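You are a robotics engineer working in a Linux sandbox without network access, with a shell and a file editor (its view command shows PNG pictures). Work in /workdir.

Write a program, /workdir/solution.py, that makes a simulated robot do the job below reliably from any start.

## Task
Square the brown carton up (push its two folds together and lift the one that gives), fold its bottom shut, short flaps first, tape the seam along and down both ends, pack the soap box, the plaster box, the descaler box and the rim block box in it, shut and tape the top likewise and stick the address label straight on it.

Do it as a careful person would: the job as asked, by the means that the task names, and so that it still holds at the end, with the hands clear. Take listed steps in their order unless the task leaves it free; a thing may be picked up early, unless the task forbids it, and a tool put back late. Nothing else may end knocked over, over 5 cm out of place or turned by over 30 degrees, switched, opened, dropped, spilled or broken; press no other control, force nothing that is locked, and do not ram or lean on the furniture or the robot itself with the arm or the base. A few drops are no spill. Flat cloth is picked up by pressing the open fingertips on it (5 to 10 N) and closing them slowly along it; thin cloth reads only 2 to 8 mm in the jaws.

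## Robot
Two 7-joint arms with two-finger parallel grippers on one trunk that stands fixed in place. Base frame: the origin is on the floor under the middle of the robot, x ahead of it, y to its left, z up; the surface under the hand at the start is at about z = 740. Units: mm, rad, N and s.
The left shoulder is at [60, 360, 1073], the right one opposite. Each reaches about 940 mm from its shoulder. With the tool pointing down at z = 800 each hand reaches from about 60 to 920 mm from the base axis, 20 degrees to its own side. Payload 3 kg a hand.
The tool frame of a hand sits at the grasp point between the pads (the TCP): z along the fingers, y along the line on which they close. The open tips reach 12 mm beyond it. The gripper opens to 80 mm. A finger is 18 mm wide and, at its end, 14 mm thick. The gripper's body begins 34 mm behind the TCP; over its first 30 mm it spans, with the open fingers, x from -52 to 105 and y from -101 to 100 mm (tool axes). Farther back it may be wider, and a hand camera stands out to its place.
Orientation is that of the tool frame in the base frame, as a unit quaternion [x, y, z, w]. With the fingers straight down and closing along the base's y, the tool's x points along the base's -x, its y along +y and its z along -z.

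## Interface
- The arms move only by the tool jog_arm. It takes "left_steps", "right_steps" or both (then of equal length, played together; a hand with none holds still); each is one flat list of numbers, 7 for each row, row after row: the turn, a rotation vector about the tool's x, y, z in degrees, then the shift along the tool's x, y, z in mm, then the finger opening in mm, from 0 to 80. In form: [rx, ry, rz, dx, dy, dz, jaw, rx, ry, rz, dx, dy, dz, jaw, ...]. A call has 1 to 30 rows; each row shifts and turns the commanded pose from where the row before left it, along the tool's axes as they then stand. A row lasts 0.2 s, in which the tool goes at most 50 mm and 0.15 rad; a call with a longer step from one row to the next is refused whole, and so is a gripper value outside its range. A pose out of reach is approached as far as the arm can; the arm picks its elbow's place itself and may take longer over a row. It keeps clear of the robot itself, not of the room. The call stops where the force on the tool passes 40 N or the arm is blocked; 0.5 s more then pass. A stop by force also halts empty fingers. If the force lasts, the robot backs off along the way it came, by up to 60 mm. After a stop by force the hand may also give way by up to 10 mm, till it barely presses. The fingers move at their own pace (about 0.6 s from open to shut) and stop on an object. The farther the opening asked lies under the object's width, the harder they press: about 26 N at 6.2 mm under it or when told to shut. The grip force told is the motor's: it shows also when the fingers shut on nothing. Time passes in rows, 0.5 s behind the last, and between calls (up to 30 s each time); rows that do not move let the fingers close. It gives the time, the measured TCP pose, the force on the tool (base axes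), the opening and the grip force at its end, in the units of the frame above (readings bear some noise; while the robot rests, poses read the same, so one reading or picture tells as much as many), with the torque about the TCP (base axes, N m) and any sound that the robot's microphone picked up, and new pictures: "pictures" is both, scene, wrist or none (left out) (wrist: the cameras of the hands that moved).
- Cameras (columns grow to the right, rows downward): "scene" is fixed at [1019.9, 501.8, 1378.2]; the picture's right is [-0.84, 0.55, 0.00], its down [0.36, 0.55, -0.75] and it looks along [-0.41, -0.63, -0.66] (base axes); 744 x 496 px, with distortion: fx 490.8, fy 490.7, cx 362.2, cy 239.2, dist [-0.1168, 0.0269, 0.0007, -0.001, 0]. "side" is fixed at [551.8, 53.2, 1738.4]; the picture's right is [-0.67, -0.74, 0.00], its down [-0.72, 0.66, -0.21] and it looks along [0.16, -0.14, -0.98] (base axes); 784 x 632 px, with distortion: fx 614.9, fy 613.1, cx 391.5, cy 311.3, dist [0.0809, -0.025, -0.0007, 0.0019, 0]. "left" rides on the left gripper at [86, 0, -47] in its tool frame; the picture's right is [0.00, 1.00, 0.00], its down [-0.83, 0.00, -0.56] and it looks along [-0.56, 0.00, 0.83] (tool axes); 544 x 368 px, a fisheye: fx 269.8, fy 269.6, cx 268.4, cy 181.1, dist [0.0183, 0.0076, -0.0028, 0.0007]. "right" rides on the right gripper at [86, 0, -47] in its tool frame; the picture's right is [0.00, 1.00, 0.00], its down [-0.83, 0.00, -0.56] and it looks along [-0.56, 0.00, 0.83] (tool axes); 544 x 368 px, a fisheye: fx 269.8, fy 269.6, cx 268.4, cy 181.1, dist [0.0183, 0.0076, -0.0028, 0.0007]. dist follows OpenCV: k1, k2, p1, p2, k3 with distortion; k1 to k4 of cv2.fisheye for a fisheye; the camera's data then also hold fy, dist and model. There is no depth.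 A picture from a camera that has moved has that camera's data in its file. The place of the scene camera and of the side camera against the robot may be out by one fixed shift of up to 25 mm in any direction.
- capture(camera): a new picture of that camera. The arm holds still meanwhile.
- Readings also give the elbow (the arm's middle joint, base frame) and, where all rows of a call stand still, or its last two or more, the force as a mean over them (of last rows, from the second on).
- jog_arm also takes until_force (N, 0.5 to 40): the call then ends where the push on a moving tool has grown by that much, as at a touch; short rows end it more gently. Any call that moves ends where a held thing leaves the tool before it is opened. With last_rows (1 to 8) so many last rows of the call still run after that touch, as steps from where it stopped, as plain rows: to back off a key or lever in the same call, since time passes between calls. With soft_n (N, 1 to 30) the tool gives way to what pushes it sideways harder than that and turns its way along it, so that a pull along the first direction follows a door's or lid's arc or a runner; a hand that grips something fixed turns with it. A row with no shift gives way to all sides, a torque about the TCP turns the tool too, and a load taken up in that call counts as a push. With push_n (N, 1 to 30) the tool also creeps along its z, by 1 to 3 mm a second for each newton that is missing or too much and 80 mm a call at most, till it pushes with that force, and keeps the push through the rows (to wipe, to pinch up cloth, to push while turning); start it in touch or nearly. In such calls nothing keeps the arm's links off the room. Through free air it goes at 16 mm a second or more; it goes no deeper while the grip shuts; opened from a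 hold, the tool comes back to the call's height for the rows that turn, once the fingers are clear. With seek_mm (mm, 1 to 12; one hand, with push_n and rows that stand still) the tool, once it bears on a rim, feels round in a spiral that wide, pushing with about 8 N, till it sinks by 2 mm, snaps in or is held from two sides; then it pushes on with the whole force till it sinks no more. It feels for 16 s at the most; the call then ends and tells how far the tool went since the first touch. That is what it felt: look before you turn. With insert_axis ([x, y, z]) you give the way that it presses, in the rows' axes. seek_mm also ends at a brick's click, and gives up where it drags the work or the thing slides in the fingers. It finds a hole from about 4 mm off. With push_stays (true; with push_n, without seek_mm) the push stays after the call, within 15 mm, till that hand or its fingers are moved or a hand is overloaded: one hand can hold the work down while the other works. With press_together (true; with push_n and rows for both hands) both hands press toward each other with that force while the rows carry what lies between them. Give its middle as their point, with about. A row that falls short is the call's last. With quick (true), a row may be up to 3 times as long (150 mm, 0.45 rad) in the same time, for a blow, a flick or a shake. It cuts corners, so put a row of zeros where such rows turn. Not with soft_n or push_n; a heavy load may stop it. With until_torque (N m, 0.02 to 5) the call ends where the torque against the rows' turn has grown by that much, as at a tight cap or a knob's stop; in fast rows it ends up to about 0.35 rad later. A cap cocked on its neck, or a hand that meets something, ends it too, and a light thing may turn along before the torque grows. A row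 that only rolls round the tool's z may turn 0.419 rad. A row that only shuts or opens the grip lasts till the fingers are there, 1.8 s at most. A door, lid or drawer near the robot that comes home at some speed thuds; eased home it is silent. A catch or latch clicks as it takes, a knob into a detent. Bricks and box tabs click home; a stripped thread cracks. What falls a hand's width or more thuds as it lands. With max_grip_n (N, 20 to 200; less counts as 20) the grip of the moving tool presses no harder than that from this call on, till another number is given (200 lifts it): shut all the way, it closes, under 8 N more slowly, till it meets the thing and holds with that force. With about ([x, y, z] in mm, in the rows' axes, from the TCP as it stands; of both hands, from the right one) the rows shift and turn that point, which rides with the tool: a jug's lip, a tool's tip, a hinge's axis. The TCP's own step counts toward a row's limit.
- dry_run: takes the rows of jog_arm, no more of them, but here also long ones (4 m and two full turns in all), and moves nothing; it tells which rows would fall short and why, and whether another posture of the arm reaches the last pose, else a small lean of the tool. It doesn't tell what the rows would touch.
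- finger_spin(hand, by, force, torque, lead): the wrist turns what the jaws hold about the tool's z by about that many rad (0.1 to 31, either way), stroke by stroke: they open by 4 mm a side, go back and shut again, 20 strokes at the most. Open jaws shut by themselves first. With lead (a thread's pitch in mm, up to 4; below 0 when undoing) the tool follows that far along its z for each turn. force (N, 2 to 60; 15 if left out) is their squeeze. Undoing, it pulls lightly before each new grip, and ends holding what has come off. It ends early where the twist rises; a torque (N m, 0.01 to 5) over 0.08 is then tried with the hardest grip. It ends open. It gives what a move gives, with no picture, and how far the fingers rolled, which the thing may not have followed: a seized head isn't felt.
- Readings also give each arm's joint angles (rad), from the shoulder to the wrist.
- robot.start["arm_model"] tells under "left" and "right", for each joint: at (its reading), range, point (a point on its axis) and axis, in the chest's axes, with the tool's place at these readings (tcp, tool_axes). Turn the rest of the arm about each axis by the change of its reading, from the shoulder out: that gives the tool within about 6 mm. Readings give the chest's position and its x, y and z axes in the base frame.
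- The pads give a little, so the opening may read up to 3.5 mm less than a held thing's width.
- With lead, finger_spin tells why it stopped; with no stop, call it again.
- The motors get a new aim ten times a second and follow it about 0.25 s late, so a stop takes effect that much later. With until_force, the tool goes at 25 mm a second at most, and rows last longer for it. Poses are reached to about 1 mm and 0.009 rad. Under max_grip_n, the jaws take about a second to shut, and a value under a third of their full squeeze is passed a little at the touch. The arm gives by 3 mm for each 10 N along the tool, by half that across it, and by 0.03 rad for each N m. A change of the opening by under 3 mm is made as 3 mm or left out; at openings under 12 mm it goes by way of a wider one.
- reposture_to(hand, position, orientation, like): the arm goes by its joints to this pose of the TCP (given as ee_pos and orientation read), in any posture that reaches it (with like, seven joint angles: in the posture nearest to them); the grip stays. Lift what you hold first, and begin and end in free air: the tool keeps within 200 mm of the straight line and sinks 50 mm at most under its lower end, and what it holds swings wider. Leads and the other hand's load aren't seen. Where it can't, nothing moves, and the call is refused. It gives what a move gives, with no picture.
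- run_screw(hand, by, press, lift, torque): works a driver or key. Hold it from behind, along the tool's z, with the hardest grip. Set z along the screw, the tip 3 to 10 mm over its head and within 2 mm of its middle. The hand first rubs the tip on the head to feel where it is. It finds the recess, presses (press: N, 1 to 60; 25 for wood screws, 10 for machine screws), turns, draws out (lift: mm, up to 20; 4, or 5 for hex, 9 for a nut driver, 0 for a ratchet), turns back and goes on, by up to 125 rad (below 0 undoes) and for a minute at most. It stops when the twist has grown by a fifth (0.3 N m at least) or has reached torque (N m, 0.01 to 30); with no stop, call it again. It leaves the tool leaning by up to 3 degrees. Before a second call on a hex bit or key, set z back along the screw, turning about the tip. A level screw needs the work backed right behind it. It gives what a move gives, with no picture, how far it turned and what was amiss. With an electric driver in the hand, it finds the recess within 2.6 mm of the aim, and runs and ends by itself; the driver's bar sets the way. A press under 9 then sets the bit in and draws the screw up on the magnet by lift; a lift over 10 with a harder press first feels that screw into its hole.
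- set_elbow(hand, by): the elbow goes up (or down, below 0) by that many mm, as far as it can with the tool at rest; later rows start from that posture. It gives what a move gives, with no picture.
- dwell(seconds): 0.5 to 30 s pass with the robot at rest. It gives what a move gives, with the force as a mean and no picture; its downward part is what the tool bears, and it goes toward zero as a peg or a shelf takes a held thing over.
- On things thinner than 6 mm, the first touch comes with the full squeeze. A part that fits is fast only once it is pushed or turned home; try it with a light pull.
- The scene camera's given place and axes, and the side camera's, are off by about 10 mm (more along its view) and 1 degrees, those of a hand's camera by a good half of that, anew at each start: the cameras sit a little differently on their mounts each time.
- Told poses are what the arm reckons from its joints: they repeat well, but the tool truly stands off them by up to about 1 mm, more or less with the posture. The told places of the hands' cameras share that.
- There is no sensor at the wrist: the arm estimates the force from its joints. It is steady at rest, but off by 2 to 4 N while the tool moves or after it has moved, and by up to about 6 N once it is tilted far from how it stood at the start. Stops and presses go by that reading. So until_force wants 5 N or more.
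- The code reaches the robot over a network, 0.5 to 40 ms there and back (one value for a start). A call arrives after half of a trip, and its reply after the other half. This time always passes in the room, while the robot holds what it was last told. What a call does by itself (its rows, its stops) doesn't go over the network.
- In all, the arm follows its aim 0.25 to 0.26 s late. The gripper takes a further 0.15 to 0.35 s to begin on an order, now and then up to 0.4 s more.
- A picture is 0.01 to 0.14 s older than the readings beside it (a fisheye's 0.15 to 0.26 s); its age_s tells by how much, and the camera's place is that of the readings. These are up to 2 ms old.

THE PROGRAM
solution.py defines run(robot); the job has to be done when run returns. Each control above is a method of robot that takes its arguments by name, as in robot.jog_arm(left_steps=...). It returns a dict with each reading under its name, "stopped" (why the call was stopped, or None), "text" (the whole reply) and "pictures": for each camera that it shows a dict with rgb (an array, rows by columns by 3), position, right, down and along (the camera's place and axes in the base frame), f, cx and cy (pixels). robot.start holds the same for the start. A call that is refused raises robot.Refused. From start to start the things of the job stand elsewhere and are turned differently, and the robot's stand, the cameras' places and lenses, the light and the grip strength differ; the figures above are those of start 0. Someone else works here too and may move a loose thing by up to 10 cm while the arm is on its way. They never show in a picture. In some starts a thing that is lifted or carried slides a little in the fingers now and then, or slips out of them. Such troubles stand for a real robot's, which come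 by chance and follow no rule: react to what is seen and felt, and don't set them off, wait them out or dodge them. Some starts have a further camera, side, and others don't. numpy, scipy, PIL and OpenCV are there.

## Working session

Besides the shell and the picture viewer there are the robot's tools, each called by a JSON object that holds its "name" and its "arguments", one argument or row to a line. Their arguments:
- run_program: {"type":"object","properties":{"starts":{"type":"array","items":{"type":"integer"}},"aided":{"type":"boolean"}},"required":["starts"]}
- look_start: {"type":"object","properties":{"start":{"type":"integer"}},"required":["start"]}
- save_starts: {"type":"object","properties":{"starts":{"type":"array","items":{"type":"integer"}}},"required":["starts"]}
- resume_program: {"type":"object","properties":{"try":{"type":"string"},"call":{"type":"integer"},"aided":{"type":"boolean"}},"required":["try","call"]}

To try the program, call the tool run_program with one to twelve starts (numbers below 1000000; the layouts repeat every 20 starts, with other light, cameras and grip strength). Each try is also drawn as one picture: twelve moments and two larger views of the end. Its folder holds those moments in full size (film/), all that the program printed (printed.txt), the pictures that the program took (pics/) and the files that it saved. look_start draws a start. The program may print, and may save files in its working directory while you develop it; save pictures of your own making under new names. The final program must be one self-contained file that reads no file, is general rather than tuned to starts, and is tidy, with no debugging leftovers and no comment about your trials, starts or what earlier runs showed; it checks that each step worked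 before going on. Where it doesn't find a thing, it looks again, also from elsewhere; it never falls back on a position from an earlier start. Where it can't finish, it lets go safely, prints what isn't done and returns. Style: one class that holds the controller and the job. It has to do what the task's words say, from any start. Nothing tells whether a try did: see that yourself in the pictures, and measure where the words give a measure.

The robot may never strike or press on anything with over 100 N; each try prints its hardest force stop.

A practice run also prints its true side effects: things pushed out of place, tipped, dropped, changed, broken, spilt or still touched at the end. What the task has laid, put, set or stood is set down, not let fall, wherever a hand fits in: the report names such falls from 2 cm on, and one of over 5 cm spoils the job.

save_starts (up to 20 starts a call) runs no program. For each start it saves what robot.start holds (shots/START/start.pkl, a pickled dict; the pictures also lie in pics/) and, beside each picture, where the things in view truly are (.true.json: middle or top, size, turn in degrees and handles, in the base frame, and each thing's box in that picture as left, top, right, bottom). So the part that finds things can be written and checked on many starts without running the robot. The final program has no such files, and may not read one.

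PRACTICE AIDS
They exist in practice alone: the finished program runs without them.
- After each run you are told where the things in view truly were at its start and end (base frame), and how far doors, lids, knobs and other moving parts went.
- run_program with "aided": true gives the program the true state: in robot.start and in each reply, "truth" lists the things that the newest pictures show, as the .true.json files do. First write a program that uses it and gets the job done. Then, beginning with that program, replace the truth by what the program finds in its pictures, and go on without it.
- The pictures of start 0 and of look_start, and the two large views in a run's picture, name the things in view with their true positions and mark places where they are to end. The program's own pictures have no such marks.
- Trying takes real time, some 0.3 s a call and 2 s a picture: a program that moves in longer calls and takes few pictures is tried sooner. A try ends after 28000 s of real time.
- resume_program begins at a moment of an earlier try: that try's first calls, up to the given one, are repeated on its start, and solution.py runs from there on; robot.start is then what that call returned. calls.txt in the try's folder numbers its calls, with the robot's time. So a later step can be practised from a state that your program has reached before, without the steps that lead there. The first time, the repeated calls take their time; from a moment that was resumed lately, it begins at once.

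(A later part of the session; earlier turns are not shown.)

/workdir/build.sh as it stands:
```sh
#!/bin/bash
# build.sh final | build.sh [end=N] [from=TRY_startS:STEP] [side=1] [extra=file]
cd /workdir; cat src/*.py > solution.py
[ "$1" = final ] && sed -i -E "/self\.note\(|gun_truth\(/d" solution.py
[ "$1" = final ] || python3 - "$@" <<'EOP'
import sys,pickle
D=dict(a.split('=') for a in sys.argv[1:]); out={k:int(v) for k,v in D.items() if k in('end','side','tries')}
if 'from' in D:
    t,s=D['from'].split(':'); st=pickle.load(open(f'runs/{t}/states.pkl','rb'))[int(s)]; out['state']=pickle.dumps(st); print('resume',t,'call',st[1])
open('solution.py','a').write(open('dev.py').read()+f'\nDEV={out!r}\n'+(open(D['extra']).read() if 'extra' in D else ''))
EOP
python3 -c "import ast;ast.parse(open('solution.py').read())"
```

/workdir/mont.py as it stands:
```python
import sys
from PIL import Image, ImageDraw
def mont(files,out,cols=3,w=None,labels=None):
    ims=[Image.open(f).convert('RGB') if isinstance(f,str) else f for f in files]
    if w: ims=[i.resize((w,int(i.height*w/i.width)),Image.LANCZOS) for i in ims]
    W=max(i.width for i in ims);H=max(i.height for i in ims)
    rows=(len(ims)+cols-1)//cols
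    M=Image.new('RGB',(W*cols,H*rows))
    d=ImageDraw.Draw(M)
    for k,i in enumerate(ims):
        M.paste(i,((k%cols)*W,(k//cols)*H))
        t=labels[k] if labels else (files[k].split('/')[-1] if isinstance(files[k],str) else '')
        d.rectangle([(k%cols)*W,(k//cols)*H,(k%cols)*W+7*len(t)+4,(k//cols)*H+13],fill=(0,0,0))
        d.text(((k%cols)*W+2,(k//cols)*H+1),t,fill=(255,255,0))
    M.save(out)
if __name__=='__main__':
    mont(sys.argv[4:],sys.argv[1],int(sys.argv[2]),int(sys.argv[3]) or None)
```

```bash
cd /workdir; ./build.sh final; awk 'length>120' solution.py | head; grep -nE "note\(|truth|DEV" solution.py | head; python3 -m pyflakes solution.py 2>&1 | head; wc -l solution.py; cp solution.py final_108.py
```

```text
python3.13: No module named pyflakes
1578 solution.py
```

{"name": "run_program", "arguments": {
  "starts": [300,301,302,303,304,305,306,307]
}}

```text
start 300: the program ran to its end; ended at 1349 s after 600 calls; force stops 1, the hardest at 55 N; side effects: none; picture: runs/108_start300/film.png
truly, at the start (base frame, mm): brown carton middle [680.0, -180.0, 742.0], turned -81.0 degrees; soap box middle [728.0, 57.0, 755.0], turned -89.0 degrees; brown carton inside top [636.0, -187.0, 828.0], turned -81.0 degrees; plaster box middle [777.0, 214.0, 753.0], turned -114.0 degrees; descaler box middle [619.0, 26.0, 757.0], turned -101.0 degrees; rim block box middle [644.0, 204.0, 756.0], turned -86.0 degrees; address label middle [892.0, 103.0, 815.0], turned -102.0 degrees; brown carton back bottom flap middle [614.0, -363.0, 752.0], turned to 0.0 degrees (shut 90.0, open 0.0); brown carton back wall middle [707.0, -348.0, 752.0], turned to 178.0 degrees (shut 90.0, open 0.0); brown carton front bottom flap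 middle [588.0, -195.0, 742.0], turned to 0.0 degrees (shut 90.0, open 0.0); brown carton left bottom flap middle [586.0, -160.0, 749.0], turned to 0.0 degrees (shut 90.0, open 0.0); brown carton left wall middle [675.0, -146.0, 749.0], turned to 2.0 degrees (shut 90.0, open 0.0); brown carton back top flap middle [800.0, -333.0, 752.0], turned to 0.0 degrees (shut 90.0, open 0.0); brown carton front top flap middle [773.0, -166.0, 742.0], turned to 0.0 degrees (shut 90.0, open 0.0); brown carton left top flap middle [763.0, -131.0, 749.0], turned to 0.0 degrees (shut 90.0, open 0.0); red tape gun middle [784.0, -586.0, 769.0], turned 10.0 degrees
truly, at the end (base frame, mm): brown carton middle [697.0, -99.0, 792.0], turned -19.0 degrees; soap box middle [663.0, -206.0, 818.0], turned -109.0 degrees; brown carton inside top [668.0, -181.0, 748.0], turned -19.0 degrees; plaster box middle [662.0, -207.0, 790.0], turned -109.0 degrees; descaler box middle [662.0, -209.0, 760.0], turned -109.0 degrees; rim block box middle [740.0, -235.0, 763.0], turned -110.0 degrees; address label middle [608.0, 49.0, 1006.0], turned -44.0 degrees; brown carton back top flap middle [659.0, -224.0, 843.0], turned to 90.2 degrees (shut 90.0, open 0.0); brown carton back wall middle [645.0, -265.0, 792.0], turned to 91.8 degrees (shut 90.0, open 0.0); brown carton front top flap middle [683.0, -140.0, 843.0], turned to 90.2 degrees (shut 90.0, open 0.0); brown carton left top flap middle [597.0, -155.0, 839.0], turned to 90.0 degrees (shut 90.0, open 0.0); brown carton right top flap middle [745.0, -209.0, 839.0], turned to 90.0 degrees (shut 90.0, open 0.0); brown carton left wall middle [555.0, -142.0, 792.0], turned to 88.2 degrees (shut 90.0, open 0.0); brown carton back bottom flap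 middle [659.0, -224.0, 742.0], turned to 90.0 degrees (shut 90.0, open 0.0); brown carton right wall middle [786.0, -222.0, 792.0], turned to 88.2 degrees (shut 90.0, open 0.0); red tape gun middle [795.0, -582.0, 769.0], turned 10.0 degrees
truly, parts that move: brown carton back bottom flap turns from 90 (shut) to 0 (open) degrees: 0 at the start, -1.2 to 90.3 on the way, 90 at the end; brown carton back wall turns from 90 (shut) to 0 (open) degrees: 178 at the start, 53.4 to 178 on the way, 91.8 at the end; brown carton front bottom flap turns from 90 (shut) to 0 (open) degrees: 0 at the start, -0.6 to 90.3 on the way, 90 at the end; brown carton left bottom flap turns from 90 (shut) to 0 (open) degrees: 0 at the start, 0 to 130 on the way, 89.7 at the end; brown carton left wall turns from 90 (shut) to 0 (open) degrees: 2 at the start, 2 to 126.6 on the way, 88.2 at the end; brown carton back top flap turns from 90 (shut) to 0 (open) degrees: 0 at the start, -1.4 to 90.3 on the way, 90.2 at the end; brown carton front top flap turns from 90 (shut) to 0 (open) degrees: 0 at the start, -1.5 to 90.3 on the way, 90.2 at the end; brown carton left top flap turns from 90 (shut) to 0 (open) degrees: 0 at the start, 0 to 137 on the way, 90 at the end
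Trouble: the tape does not cover the seam and both ends
Trouble: the carton is not where it should be
Trouble: stopped in row 1 (left hand): the held thing left the tool; the commanded pose is now the measured one
Trouble: the label does not lie on the carton
Not done: stick the label on

start 301: the program ran to its end; ended at 1008 s after 449 calls; force stops 0; side effects: supplies label is still touched; picture: runs/108_start301/film.png
truly, at the start (base frame, mm): brown carton middle [718.0, -209.0, 742.0], turned -72.0 degrees; soap box middle [816.0, 4.0, 755.0], turned -110.0 degrees; brown carton inside top [675.0, -223.0, 828.0], turned -72.0 degrees; plaster box middle [777.0, 166.0, 753.0], turned -106.0 degrees; descaler box middle [682.0, 33.0, 757.0], turned -87.0 degrees; rim block box middle [655.0, 186.0, 756.0], turned -81.0 degrees; address label middle [916.0, 106.0, 815.0], turned -103.0 degrees; brown carton left bottom flap middle [621.0, -203.0, 749.0], turned to 0.0 degrees (shut 90.0, open 0.0); brown carton front bottom flap middle [628.0, -238.0, 742.0], turned to 0.0 degrees (shut 90.0, open 0.0); brown carton left wall middle [707.0, -176.0, 749.0], turned to 2.0 degrees (shut 90.0, open 0.0); brown carton back bottom flap middle [679.0, -400.0, 752.0], turned to 0.0 degrees (shut 90.0, open 0.0); brown carton right bottom flap middle [693.0, -432.0, 745.0], turned to -0.0 degrees (shut 90.0, open 0.0); brown carton back wall middle [769.0, -371.0, 752.0], turned to 178.0 degrees (shut 90.0, open 0.0); brown carton left top flap middle [793.0, -149.0, 749.0], turned to 0.0 degrees (shut 90.0, open 0.0); label feeder middle [942.0, 100.0, 777.0], turned -103.0 degrees; brown carton front top flap middle [807.0, -181.0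, 742.0], turned to 0.0 degrees (shut 90.0, open 0.0)
truly, at the end (base frame, mm): brown carton middle [706.0, -100.0, 792.0], turned -21.0 degrees; soap box middle [664.0, -206.0, 818.0], turned -111.0 degrees; brown carton inside top [674.0, -181.0, 748.0], turned -21.0 degrees; plaster box middle [663.0, -204.0, 790.0], turned -113.0 degrees; descaler box middle [663.0, -205.0, 760.0], turned -111.0 degrees; rim block box middle [746.0, -238.0, 763.0], turned -111.0 degrees; address label middle [606.0, 49.0, 1004.0], turned -23.0 degrees; brown carton back top flap middle [660.0, -223.0, 843.0], turned to 90.2 degrees (shut 90.0, open 0.0); brown carton back wall middle [645.0, -263.0, 792.0], turned to 90.7 degrees (shut 90.0, open 0.0); brown carton left top flap middle [602.0, -153.0, 839.0], turned to 90.0 degrees (shut 90.0, open 0.0); brown carton front top flap middle [690.0, -141.0, 843.0], turned to 90.2 degrees (shut 90.0, open 0.0); brown carton right top flap middle [749.0, -211.0, 839.0], turned to 90.0 degrees (shut 90.0, open 0.0); brown carton left wall middle [562.0, -138.0, 792.0], turned to 89.3 degrees (shut 90.0, open 0.0); brown carton back bottom flap middle [660.0, -223.0, 742.0], turned to 90.0 degrees (shut 90.0, open 0.0); brown carton right wall middle [789.0, -226.0, 792.0], turned to 89.3 degrees (shut 90.0, open 0.0); red tape gun middle [793.0, -582.0, 769.0], turned 9.0 degrees
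truly, parts that move: brown carton left bottom flap turns from 90 (shut) to 0 (open) degrees: 0 at the start, 0 to 124.5 on the way, 89.7 at the end; brown carton front bottom flap turns from 90 (shut) to 0 (open) degrees: 0 at the start, -0.1 to 90.3 on the way, 90 at the end; brown carton left wall turns from 90 (shut) to 0 (open) degrees: 2 at the start, 2 to 126.6 on the way, 89.3 at the end; brown carton back bottom flap turns from 90 (shut) to 0 (open) degrees: 0 at the start, -0.1 to 90.3 on the way, 90 at the end; brown carton right bottom flap turns from 90 (shut) to 0 (open) degrees: -0 at the start, -0 to 140 on the way, 89.7 at the end; brown carton back wall turns from 90 (shut) to 0 (open) degrees: 178 at the start, 53.4 to 178 on the way, 90.7 at the end; brown carton left top flap turns from 90 (shut) to 0 (open) degrees: 0 at the start, 0 to 137.5 on the way, 90 at the end; brown carton front top flap turns from 90 (shut) to 0 (open) degrees: 0 at the start, -1.6 to 90.3 on the way, 90.2 at the end
Trouble: the label does not lie on the carton
Not done: stick the label on

start 302: the program ran to its end; ended at 991 s after 444 calls; force stops 0; side effects: none; picture: runs/108_start302/film.png
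truly, at the start (base frame, mm): brown carton middle [685.0, -168.0, 742.0], turned -74.0 degrees; soap box middle [763.0, 38.0, 755.0], turned -92.0 degrees; brown carton inside top [642.0, -181.0, 828.0], turned -74.0 degrees; plaster box middle [769.0, 169.0, 753.0], turned -94.0 degrees; descaler box middle [665.0, 27.0, 757.0], turned -92.0 degrees; rim block box middle [687.0, 199.0, 756.0], turned -78.0 degrees; address label middle [855.0, 139.0, 815.0], turned -94.0 degrees; brown carton front bottom flap middle [594.0, -194.0, 742.0], turned to 0.0 degrees (shut 90.0, open 0.0); brown carton back bottom flap middle [642.0, -358.0, 752.0], turned to 0.0 degrees (shut 90.0, open 0.0); brown carton left bottom flap middle [588.0, -160.0, 749.0], turned to 0.0 degrees (shut 90.0, open 0.0); brown carton back wall middle [732.0, -332.0, 752.0], turned to 178.0 degrees (shut 90.0, open 0.0); brown carton left wall middle [675.0, -135.0, 749.0], turned to 2.0 degrees (shut 90.0, open 0.0); brown carton right bottom flap middle [655.0, -390.0, 745.0], turned to -0.0 degrees (shut 90.0, open 0.0); brown carton front top flap middle [775.0, -142.0, 742.0], turned to 0.0 degrees (shut 90.0, open 0.0); brown carton left top flap middle [761.0, -110.0, 749.0], turned to 0.0 degrees (shut 90.0, open 0.0); brown carton back top flap middle [822.0, -306.0, 752.0], turned to 0.0 degrees (shut 90.0, open 0.0)
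truly, at the end (base frame, mm): brown carton middle [701.0, -102.0, 792.0], turned -20.0 degrees; soap box middle [662.0, -208.0, 818.0], turned -110.0 degrees; brown carton inside top [672.0, -183.0, 748.0], turned -20.0 degrees; plaster box middle [663.0, -209.0, 790.0], turned -110.0 degrees; descaler box middle [661.0, -208.0, 760.0], turned -110.0 degrees; rim block box middle [741.0, -239.0, 763.0], turned -112.0 degrees; address label middle [685.0, -138.0, 845.0], turned -109.0 degrees; brown carton back top flap middle [659.0, -225.0, 843.0], turned to 90.2 degrees (shut 90.0, open 0.0); brown carton back wall middle [644.0, -266.0, 792.0], turned to 90.5 degrees (shut 90.0, open 0.0); brown carton front top flap middle [687.0, -142.0, 843.0], turned to 90.2 degrees (shut 90.0, open 0.0); brown carton left top flap middle [599.0, -157.0, 839.0], turned to 90.0 degrees (shut 90.0, open 0.0); brown carton right top flap middle [747.0, -211.0, 839.0], turned to 90.0 degrees (shut 90.0, open 0.0); brown carton left wall middle [558.0, -143.0, 792.0], turned to 89.5 degrees (shut 90.0, open 0.0); brown carton back bottom flap middle [659.0, -225.0, 742.0], turned to 90.0 degrees (shut 90.0, open 0.0); brown carton right wall middle [787.0, -225.0, 792.0], turned to 89.5 degrees (shut 90.0, open 0.0); red tape gun middle [783.0, -580.0, 769.0], turned 10.0 degrees
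truly, parts that move: brown carton front bottom flap turns from 90 (shut) to 0 (open) degrees: 0 at the start, 0 to 90.3 on the way, 90 at the end; brown carton back bottom flap turns from 90 (shut) to 0 (open) degrees: 0 at the start, -0.9 to 90.3 on the way, 90 at the end; brown carton left bottom flap turns from 90 (shut) to 0 (open) degrees: 0 at the start, 0 to 123.5 on the way, 89.7 at the end; brown carton back wall turns from 90 (shut) to 0 (open) degrees: 178 at the start, 53.2 to 178 on the way, 90.5 at the end; brown carton left wall turns from 90 (shut) to 0 (open) degrees: 2 at the start, 2 to 126.8 on the way, 89.5 at the end; brown carton right bottom flap turns from 90 (shut) to 0 (open) degrees: -0 at the start, -0.1 to 139.4 on the way, 89.7 at the end; brown carton front top flap turns from 90 (shut) to 0 (open) degrees: 0 at the start, -1.1 to 90.3 on the way, 90.2 at the end; brown carton left top flap turns from 90 (shut) to 0 (open) degrees: 0 at the start, 0 to 135.9 on the way, 90 at the end
The job is done.

start 303: the program ran to its end; ended at 1099 s after 503 calls; force stops 0; side effects: none; picture: runs/108_start303/film.png
truly, at the start (base frame, mm): brown carton middle [738.0, -201.0, 742.0], turned -91.0 degrees; soap box middle [785.0, 3.0, 755.0], turned -68.0 degrees; brown carton inside top [693.0, -201.0, 828.0], turned -91.0 degrees; plaster box middle [767.0, 138.0, 753.0], turned -103.0 degrees; descaler box middle [666.0, 27.0, 757.0], turned -90.0 degrees; rim block box middle [640.0, 200.0, 756.0], turned -115.0 degrees; address label middle [895.0, 99.0, 815.0], turned -88.0 degrees; brown carton front bottom flap middle [644.0, -200.0, 742.0], turned to 0.0 degrees (shut 90.0, open 0.0); brown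 carton left bottom flap middle [648.0, -165.0, 749.0], turned to 0.0 degrees (shut 90.0, open 0.0); brown carton back bottom flap middle [641.0, -370.0, 752.0], turned to 0.0 degrees (shut 90.0, open 0.0); brown carton right bottom flap middle [644.0, -405.0, 745.0], turned to -0.0 degrees (shut 90.0, open 0.0); brown carton left wall middle [738.0, -166.0, 749.0], turned to 2.0 degrees (shut 90.0, open 0.0); brown carton back wall middle [734.0, -371.0, 752.0], turned to 178.0 degrees (shut 90.0, open 0.0); brown carton right wall middle [734.0, -407.0, 745.0], turned to 2.0 degrees (shut 90.0, open 0.0); brown carton left top flap middle [828.0, -168.0, 749.0], turned to 0.0 degrees (shut 90.0, open 0.0); brown carton front top flap middle [831.0, -203.0, 742.0], turned to 0.0 degrees (shut 90.0, open 0.0)
truly, at the end (base frame, mm): brown carton middle [702.0, -97.0, 792.0], turned -18.0 degrees; soap box middle [671.0, -204.0, 819.0], turned -108.0 degrees; brown carton inside top [675.0, -180.0, 748.0], turned -18.0 degrees; plaster box middle [670.0, -206.0, 791.0], turned -108.0 degrees; descaler box middle [669.0, -206.0, 761.0], turned -108.0 degrees; rim block box middle [747.0, -233.0, 763.0], turned -108.0 degrees; address label middle [895.0, 99.0, 815.0], turned -88.0 degrees; brown carton left top flap middle [577.0, -148.0, 879.0], turned to 21.5 degrees (shut 90.0, open 0.0); brown carton back top flap middle [654.0, -264.0, 886.0], turned to 0.7 degrees (shut 90.0, open 0.0); brown carton right top flap middle [771.0, -212.0, 875.0], turned to 33.9 degrees (shut 90.0, open 0.0); brown carton left wall middle [562.0, -143.0, 792.0], turned to 87.8 degrees (shut 90.0, open 0.0); brown carton front top flap middle [702.0, -96.0, 886.0], turned to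 -1.4 degrees (shut 90.0, open 0.0); brown carton back wall middle [654.0, -265.0, 792.0], turned to 92.2 degrees (shut 90.0, open 0.0); brown carton left bottom flap middle [603.0, -155.0, 745.0], turned to 89.8 degrees (shut 90.0, open 0.0); brown carton right wall middle [794.0, -219.0, 792.0], turned to 87.8 degrees (shut 90.0, open 0.0); brown carton back bottom flap middle [667.0, -223.0, 742.0], turned to 90.1 degrees (shut 90.0, open 0.0)
truly, parts that move: brown carton front bottom flap turns from 90 (shut) to 0 (open) degrees: 0 at the start, -1.5 to 90.3 on the way, 90.1 at the end; brown carton left bottom flap turns from 90 (shut) to 0 (open) degrees: 0 at the start, 0 to 122.7 on the way, 89.8 at the end; brown carton back bottom flap turns from 90 (shut) to 0 (open) degrees: 0 at the start, -1.2 to 90.3 on the way, 90.1 at the end; brown carton right bottom flap turns from 90 (shut) to 0 (open) degrees: -0 at the start, -0 to 141.4 on the way, 89.8 at the end; brown carton left wall turns from 90 (shut) to 0 (open) degrees: 2 at the start, 2 to 126.3 on the way, 87.8 at the end; brown carton back wall turns from 90 (shut) to 0 (open) degrees: 178 at the start, 53.7 to 178 on the way, 92.2 at the end; brown carton right wall turns from 90 (shut) to 0 (open) degrees: 2 at the start, 2 to 126.3 on the way, 87.8 at the end; brown carton left top flap turns from 90 (shut) to 0 (open) degrees: 0 at the start, 0 to 46 on the way, 21.5 at the end
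Trouble: the tape does not cover the seam and both ends
Trouble: the tape does not cover the seam and both ends
Trouble: a pose was out of reach
Trouble: a pose was out of reach
Trouble: a pose was out of reach
Not done: fold the short top flaps, fold the long top flaps, tape the top, put the tape gun back, peel the label, stick the label on

start 304: the program ran to its end; ended at 978 s after 432 calls; force stops 0; side effects: none; picture: runs/108_start304/film.png
truly, at the start (base frame, mm): brown carton middle [705.0, -167.0, 742.0], turned -78.0 degrees; soap box middle [725.0, 38.0, 755.0], turned -60.0 degrees; brown carton inside top [661.0, -176.0, 828.0], turned -78.0 degrees; plaster box middle [792.0, 183.0, 753.0], turned -109.0 degrees; descaler box middle [621.0, 26.0, 757.0], turned -116.0 degrees; rim block box middle [675.0, 163.0, 756.0], turned -75.0 degrees; address label middle [895.0, 44.0, 815.0], turned -108.0 degrees; brown carton back bottom flap middle [649.0, -353.0, 752.0], turned to 0.0 degrees (shut 90.0, open 0.0); brown carton front bottom flap middle [613.0, -186.0, 742.0], turned to 0.0 degrees (shut 90.0, open 0.0); brown carton left bottom flap middle [609.0, -151.0, 749.0], turned to 0.0 degrees (shut 90.0, open 0.0); brown carton back wall middle [741.0, -333.0, 752.0], turned to 178.0 degrees (shut 90.0, open 0.0); brown carton left wall middle [697.0, -132.0, 749.0], turned to 2.0 degrees (shut 90.0, open 0.0); brown carton back top flap middle [832.0, -313.0, 752.0], turned to 0.0 degrees (shut 90.0, open 0.0); brown carton front top flap middle [796.0, -147.0, 742.0], turned to 0.0 degrees (shut 90.0, open 0.0); brown carton left top flap middle [785.0, -113.0, 749.0], turned to 0.0 degrees (shut 90.0,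 open 0.0)
truly, at the end (base frame, mm): brown carton middle [698.0, -99.0, 792.0], turned -20.0 degrees; soap box middle [662.0, -207.0, 818.0], turned -110.0 degrees; brown carton inside top [668.0, -181.0, 748.0], turned -20.0 degrees; plaster box middle [662.0, -208.0, 790.0], turned -110.0 degrees; descaler box middle [660.0, -207.0, 760.0], turned -110.0 degrees; rim block box middle [743.0, -237.0, 763.0], turned -110.0 degrees; address label middle [688.0, -141.0, 845.0], turned -109.0 degrees; brown carton back top flap middle [660.0, -224.0, 843.0], turned to 90.2 degrees (shut 90.0, open 0.0); brown carton back wall middle [645.0, -265.0, 792.0], turned to 92.2 degrees (shut 90.0, open 0.0); brown carton front top flap middle [683.0, -140.0, 843.0], turned to 90.2 degrees (shut 90.0, open 0.0); brown carton left top flap middle [598.0, -154.0, 839.0], turned to 90.0 degrees (shut 90.0, open 0.0); brown carton right top flap middle [745.0, -210.0, 839.0], turned to 90.0 degrees (shut 90.0, open 0.0); brown carton left wall middle [557.0, -141.0, 792.0], turned to 87.8 degrees (shut 90.0, open 0.0); brown carton back bottom flap middle [660.0, -224.0, 742.0], turned to 90.0 degrees (shut 90.0, open 0.0); brown carton right wall middle [786.0, -223.0, 792.0], turned to 87.8 degrees (shut 90.0, open 0.0); red tape gun middle [787.0, -587.0, 769.0], turned 8.0 degrees
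truly, parts that move: brown carton back bottom flap turns from 90 (shut) to 0 (open) degrees: 0 at the start, -0.9 to 90.3 on the way, 90 at the end; brown carton front bottom flap turns from 90 (shut) to 0 (open) degrees: 0 at the start, -0.5 to 90.3 on the way, 90 at the end; brown carton left bottom flap turns from 90 (shut) to 0 (open) degrees: 0 at the start, 0 to 124.6 on the way, 89.7 at the end; brown carton back wall turns from 90 (shut) to 0 (open) degrees: 178 at the start, 53.4 to 178 on the way, 92.2 at the end; brown carton left wall turns from 90 (shut) to 0 (open) degrees: 2 at the start, 2 to 126.6 on the way, 87.8 at the end; brown carton back top flap turns from 90 (shut) to 0 (open) degrees: 0 at the start, -1.2 to 90.3 on the way, 90.2 at the end; brown carton front top flap turns from 90 (shut) to 0 (open) degrees: 0 at the start, -0.3 to 90.3 on the way, 90.2 at the end; brown carton left top flap turns from 90 (shut) to 0 (open) degrees: 0 at the start, 0 to 134.4 on the way, 90 at the end
The job is done.

start 305: the program ran to its end; ended at 1186 s after 535 calls; force stops 0; side effects: none; picture: runs/108_start305/film.png
truly, at the start (base frame, mm): brown carton middle [751.0, -165.0, 742.0], turned -107.0 degrees; soap box middle [765.0, 46.0, 755.0], turned -81.0 degrees; brown carton inside top [708.0, -152.0, 828.0], turned -107.0 degrees; plaster box middle [757.0, 210.0, 753.0], turned -95.0 degrees; descaler box middle [644.0, 52.0, 757.0], turned -124.0 degrees; rim block box middle [666.0, 182.0, 756.0], turned -79.0 degrees; address label middle [883.0, 73.0, 815.0], turned -61.0 degrees; brown carton back bottom flap middle [612.0, -300.0, 752.0], turned to 0.0 degrees (shut 90.0, open 0.0); brown carton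 right bottom flap middle [605.0, -334.0, 745.0], turned to -0.0 degrees (shut 90.0, open 0.0); brown carton front bottom flap middle [661.0, -137.0, 742.0], turned to 0.0 degrees (shut 90.0, open 0.0); brown carton left bottom flap middle [675.0, -105.0, 749.0], turned to 0.0 degrees (shut 90.0, open 0.0); brown carton back wall middle [702.0, -327.0, 752.0], turned to 178.0 degrees (shut 90.0, open 0.0); brown carton right wall middle [691.0, -361.0, 745.0], turned to 2.0 degrees (shut 90.0, open 0.0); brown carton left wall middle [761.0, -131.0, 749.0], turned to 2.0 degrees (shut 90.0, open 0.0); brown carton back top flap middle [791.0, -354.0, 752.0], turned to 0.0 degrees (shut 90.0, open 0.0); brown carton right top flap middle [777.0, -387.0, 745.0], turned to -0.0 degrees (shut 90.0, open 0.0)
truly, at the end (base frame, mm): brown carton middle [697.0, -94.0, 792.0], turned -19.0 degrees; soap box middle [665.0, -201.0, 818.0], turned -109.0 degrees; brown carton inside top [669.0, -176.0, 748.0], turned -19.0 degrees; plaster box middle [665.0, -203.0, 790.0], turned -109.0 degrees; descaler box middle [663.0, -203.0, 760.0], turned -109.0 degrees; rim block box middle [747.0, -234.0, 763.0], turned -109.0 degrees; address label middle [687.0, -133.0, 845.0], turned -109.0 degrees; brown carton back top flap middle [660.0, -219.0, 843.0], turned to 90.2 degrees (shut 90.0, open 0.0); brown carton back wall middle [646.0, -260.0, 792.0], turned to 92.0 degrees (shut 90.0, open 0.0); brown carton front top flap middle [683.0, -135.0, 843.0], turned to 90.2 degrees (shut 90.0, open 0.0); brown carton left top flap middle [598.0, -150.0, 839.0], turned to 90.0 degrees (shut 90.0, open 0.0); brown carton right top flap middle [745.0, -204.0, 839.0], turned to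 90.0 degrees (shut 90.0, open 0.0); brown carton left wall middle [556.0, -137.0, 792.0], turned to 88.0 degrees (shut 90.0, open 0.0); brown carton back bottom flap middle [660.0, -219.0, 742.0], turned to 90.0 degrees (shut 90.0, open 0.0); brown carton right wall middle [787.0, -217.0, 792.0], turned to 88.0 degrees (shut 90.0, open 0.0); brown carton left bottom flap middle [598.0, -150.0, 745.0], turned to 89.7 degrees (shut 90.0, open 0.0)
truly, parts that move: brown carton back bottom flap turns from 90 (shut) to 0 (open) degrees: 0 at the start, -1.7 to 90.3 on the way, 90 at the end; brown carton right bottom flap turns from 90 (shut) to 0 (open) degrees: -0 at the start, -0 to 135.6 on the way, 89.7 at the end; brown carton front bottom flap turns from 90 (shut) to 0 (open) degrees: 0 at the start, -1.1 to 90.3 on the way, 90 at the end; brown carton left bottom flap turns from 90 (shut) to 0 (open) degrees: 0 at the start, 0 to 128 on the way, 89.7 at the end; brown carton back wall turns from 90 (shut) to 0 (open) degrees: 178 at the start, 53.5 to 178 on the way, 92 at the end; brown carton right wall turns from 90 (shut) to 0 (open) degrees: 2 at the start, 2 to 126.5 on the way, 88 at the end; brown carton left wall turns from 90 (shut) to 0 (open) degrees: 2 at the start, 2 to 126.5 on the way, 88 at the end; brown carton back top flap turns from 90 (shut) to 0 (open) degrees: 0 at the start, -1.5 to 90.3 on the way, 90.2 at the end
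Trouble: the flat carton is no longer there
Trouble: the tape does not cover the seam and both ends
The job is done.

start 306: the program ran to its end; ended at 955 s after 434 calls; force stops 0; side effects: none; picture: runs/108_start306/film.png
truly, at the start (base frame, mm): brown carton middle [759.0, -212.0, 742.0], turned -95.0 degrees; soap box middle [704.0, 48.0, 755.0], turned -94.0 degrees; brown carton inside top [715.0, -208.0, 828.0], turned -95.0 degrees; plaster box middle [789.0, 116.0, 753.0], turned -88.0 degrees; descaler box middle [613.0, 24.0, 757.0], turned -91.0 degrees; rim block box middle [670.0, 204.0, 756.0], turned -65.0 degrees; address label middle [897.0, 140.0, 815.0], turned -66.0 degrees; brown carton front bottom flap middle [666.0, -203.0, 742.0], turned to 0.0 degrees (shut 90.0, open 0.0); brown carton left bottom flap middle [673.0, -169.0, 749.0], turned to 0.0 degrees (shut 90.0, open 0.0); brown carton back bottom flap middle [650.0, -372.0, 752.0], turned to 0.0 degrees (shut 90.0, open 0.0); brown carton left wall middle [762.0, -177.0, 749.0], turned to 2.0 degrees (shut 90.0, open 0.0); brown carton back wall middle [743.0, -381.0, 752.0], turned to 178.0 degrees (shut 90.0, open 0.0)
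truly, at the end (base frame, mm): brown carton middle [706.0, -102.0, 792.0], turned -20.0 degrees; soap box middle [667.0, -209.0, 818.0], turned -110.0 degrees; brown carton inside top [676.0, -184.0, 748.0], turned -20.0 degrees; plaster box middle [666.0, -210.0, 790.0], turned -110.0 degrees; descaler box middle [665.0, -210.0, 761.0], turned -110.0 degrees; rim block box middle [742.0, -239.0, 763.0], turned -111.0 degrees; address label middle [897.0, 140.0, 815.0], turned -66.0 degrees; brown carton back top flap middle [658.0, -238.0, 875.0], turned to 43.1 degrees (shut 90.0, open 0.0); brown carton front top flap middle [696.0, -129.0, 875.0], turned to 41.9 degrees (shut 90.0, open 0.0); brown carton back wall middle [648.0, -266.0, 792.0], turned to 90.8 degrees (shut 90.0, open 0.0); brown carton left top flap middle [603.0, -156.0, 841.0], turned to 87.4 degrees (shut 90.0, open 0.0); brown carton right top flap middle [750.0, -212.0, 841.0], turned to 87.5 degrees (shut 90.0, open 0.0); brown carton left wall middle [562.0, -142.0, 792.0], turned to 89.2 degrees (shut 90.0, open 0.0); red tape gun middle [825.0, -533.0, 767.0], turned 159.0 degrees; brown carton back bottom flap middle [663.0, -225.0, 742.0], turned to 90.0 degrees (shut 90.0, open 0.0); brown carton right wall middle [791.0, -227.0, 792.0], turned to 89.2 degrees (shut 90.0, open 0.0)
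truly, parts that move: brown carton front bottom flap turns from 90 (shut) to 0 (open) degrees: 0 at the start, 0 to 90.3 on the way, 90 at the end; brown carton left bottom flap turns from 90 (shut) to 0 (open) degrees: 0 at the start, 0 to 127.6 on the way, 89.7 at the end; brown carton back bottom flap turns from 90 (shut) to 0 (open) degrees: 0 at the start, -0.8 to 90.3 on the way, 90 at the end; brown carton left wall turns from 90 (shut) to 0 (open) degrees: 2 at the start, 2 to 126.5 on the way, 89.2 at the end; brown carton back wall turns from 90 (shut) to 0 (open) degrees: 178 at the start, 53.5 to 178 on the way, 90.8 at the end; brown carton back top flap turns from 90 (shut) to 0 (open) degrees: 0 at the start, -1.4 to 88 on the way, 43.1 at the end; brown carton front top flap turns from 90 (shut) to 0 (open) degrees: 0 at the start, -0.4 to 87.6 on the way, 41.9 at the end; brown carton right bottom flap turns from 90 (shut) to 0 (open) degrees: -0 at the start, -0 to 134.8 on the way, 89.8 at the end
Trouble: stopped in row 25 (right hand): the held thing left the tool; the commanded pose is now the measured one
Trouble: a pose was out of reach
Trouble: a pose was out of reach
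Trouble: a pose was out of reach
Trouble: a pose was out of reach
Trouble: a pose was out of reach
Not done: tape the top, put the tape gun back, peel the label, stick the label on

start 307: the program ran to its end; ended at 1008 s after 444 calls; force stops 0; side effects: none; picture: runs/108_start307/film.png
truly, at the start (base frame, mm): brown carton middle [737.0, -208.0, 742.0], turned -106.0 degrees; soap box middle [791.0, 51.0, 755.0], turned -98.0 degrees; brown carton inside top [694.0, -196.0, 828.0], turned -106.0 degrees; plaster box middle [790.0, 188.0, 753.0], turned -75.0 degrees; descaler box middle [669.0, 31.0, 757.0], turned -85.0 degrees; rim block box middle [675.0, 164.0, 756.0], turned -102.0 degrees; address label middle [912.0, 109.0, 815.0], turned -54.0 degrees; brown carton back bottom flap middle [599.0, -345.0, 752.0], turned to 0.0 degrees (shut 90.0, open 0.0); brown carton right bottom flap middle [593.0, -380.0, 745.0], turned to -0.0 degrees (shut 90.0, open 0.0); brown carton front bottom flap middle [647.0, -182.0, 742.0], turned to 0.0 degrees (shut 90.0, open 0.0); brown carton left bottom flap middle [661.0, -150.0, 749.0], turned to 0.0 degrees (shut 90.0, open 0.0); brown carton back wall middle [690.0, -372.0, 752.0], turned to 178.0 degrees (shut 90.0, open 0.0); brown carton right wall middle [680.0, -405.0, 745.0], turned to 2.0 degrees (shut 90.0, open 0.0); brown carton left wall middle [747.0, -175.0, 749.0], turned to 2.0 degrees (shut 90.0, open 0.0); brown carton back top flap middle [780.0, -398.0, 752.0], turned to 0.0 degrees (shut 90.0, open 0.0); brown carton right top flap middle [766.0, -430.0, 745.0], turned to -0.0 degrees (shut 90.0, open 0.0)
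truly, at the end (base frame, mm): brown carton middle [706.0, -97.0, 792.0], turned -19.0 degrees; soap box middle [672.0, -204.0, 818.0], turned -109.0 degrees; brown carton inside top [677.0, -179.0, 748.0], turned -19.0 degrees; plaster box middle [671.0, -205.0, 790.0], turned -109.0 degrees; descaler box middle [671.0, -206.0, 760.0], turned -108.0 degrees; rim block box middle [755.0, -235.0, 763.0], turned -109.0 degrees; address label middle [691.0, -134.0, 845.0], turned -109.0 degrees; brown carton back top flap middle [668.0, -222.0, 843.0], turned to 90.2 degrees (shut 90.0, open 0.0); brown carton back wall middle [654.0, -263.0, 792.0], turned to 92.2 degrees (shut 90.0, open 0.0); brown carton front top flap middle [691.0, -138.0, 843.0], turned to 90.2 degrees (shut 90.0, open 0.0); brown carton left top flap middle [606.0, -153.0, 839.0], turned to 90.0 degrees (shut 90.0, open 0.0); brown carton right top flap middle [754.0, -207.0, 839.0], turned to 90.0 degrees (shut 90.0, open 0.0); brown carton left wall middle [565.0, -140.0, 792.0], turned to 87.8 degrees (shut 90.0, open 0.0); brown carton back bottom flap middle [668.0, -222.0, 742.0], turned to 90.0 degrees (shut 90.0, open 0.0); brown carton right wall middle [795.0, -220.0, 792.0], turned to 87.8 degrees (shut 90.0, open 0.0); red tape gun middle [786.0, -586.0, 769.0], turned 9.0 degrees
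truly, parts that move: brown carton back bottom flap turns from 90 (shut) to 0 (open) degrees: 0 at the start, -1 to 90.3 on the way, 90 at the end; brown carton right bottom flap turns from 90 (shut) to 0 (open) degrees: -0 at the start, -0 to 136.3 on the way, 89.7 at the end; brown carton front bottom flap turns from 90 (shut) to 0 (open) degrees: 0 at the start, 0 to 90.3 on the way, 90 at the end; brown carton left bottom flap turns from 90 (shut) to 0 (open) degrees: 0 at the start, 0 to 127.2 on the way, 89.7 at the end; brown carton back wall turns from 90 (shut) to 0 (open) degrees: 178 at the start, 52.9 to 178 on the way, 92.2 at the end; brown carton right wall turns from 90 (shut) to 0 (open) degrees: 2 at the start, 2 to 127.1 on the way, 87.8 at the end; brown carton left wall turns from 90 (shut) to 0 (open) degrees: 2 at the start, 2 to 127.1 on the way, 87.8 at the end; brown carton back top flap turns from 90 (shut) to 0 (open) degrees: 0 at the start, -2.1 to 90.3 on the way, 90.2 at the end
The job is done.
```

```bash
cd /workdir; cat > tl.sh <<'EOF'
#!/bin/bash
# tl.sh TRY_startS n [cols] : montage of the last n pictures
cd /workdir; python3 mont.py v/a.png ${3:-3} 500 $(ls runs/$1/pics/*.png | tail -$2)
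EOF
chmod +x tl.sh; ls runs/108_start301/pics | tail -8; ls runs/108_start300/pics/*.png | tail -12;  python3 mont.py v/a.png 4 460 $(ls runs/108_start301/pics/*.png | tail -4) $(ls runs/108_start300/pics/*.png | tail -8); tail -22 runs/108_start301/calls.txt | tr '\n' ';'; echo; tail -42 runs/108_start300/calls.txt | tr '\n' ';'
```

```text
488_left.json
488_left.png
490_left.json
490_left.png
495_left.json
495_left.png
501_left.json
501_left.png
runs/108_start300/pics/574_right.png
runs/108_start300/pics/576_right.png
runs/108_start300/pics/587_left.png
runs/108_start300/pics/589_left.png
runs/108_start300/pics/593_left.png
runs/108_start300/pics/636_left.png
runs/108_start300/pics/639_right.png
runs/108_start300/pics/643_left.png
runs/108_start300/pics/645_left.png
runs/108_start300/pics/648_left.png
runs/108_start300/pics/653_left.png
runs/108_start300/pics/659_left.png
428 959.7 s jog_arm;429 961.0 s jog_arm;430 961.7 s jog_arm;431 963.2 s jog_arm;432 964.0 s jog_arm;433 967.6 s jog_arm;434 968.3 s jog_arm;435 970.5 s jog_arm;436 973.0 s jog_arm;437 978.5 s jog_arm;438 980.5 s jog_arm;439 981.2 s jog_arm;440 986.3 s jog_arm;441 991.7 s jog_arm;442 993.0 s jog_arm;443 997.7 s jog_arm;444 999.1 s jog_arm;445 999.9 s jog_arm;446 1001.8 s jog_arm;447 1003.0 s jog_arm;448 1003.7 s jog_arm;449 1007.5 s jog_arm;
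559 1252.5 s jog_arm;560 1254.7 s jog_arm;561 1256.6 s jog_arm;562 1259.0 s jog_arm;563 1261.3 s jog_arm;564 1262.2 s jog_arm;565 1265.6 s jog_arm;566 1272.1 s jog_arm;567 1274.6 s jog_arm;568 1276.6 s jog_arm;569 1278.3 s jog_arm;570 1280.1 s jog_arm;571 1283.8 s jog_arm;572 1285.7 s reposture_to;573 1288.4 s jog_arm;574 1289.9 s jog_arm;575 1291.9 s jog_arm;576 1296.0 s jog_arm;577 1296.8 s jog_arm;578 1298.7 s jog_arm;579 1301.3 s jog_arm;580 1302.6 s jog_arm;581 1303.3 s jog_arm;582 1305.0 s jog_arm;583 1305.8 s jog_arm;584 1309.6 s jog_arm;585 1310.3 s jog_arm;586 1312.3 s jog_arm;587 1314.7 s jog_arm;588 1320.2 s jog_arm;589 1322.2 s jog_arm;590 1322.9 s jog_arm;591 1327.9 s jog_arm;592 1333.4 s jog_arm;593 1334.7 s jog_arm;594 1339.5 s jog_arm;595 1340.4 s jog_arm;596 1341.2 s jog_arm;597 1343.2 s jog_arm;598 1344.3 s jog_arm;599 1345.1 s jog_arm;600 1348.6 s jog_arm;
```

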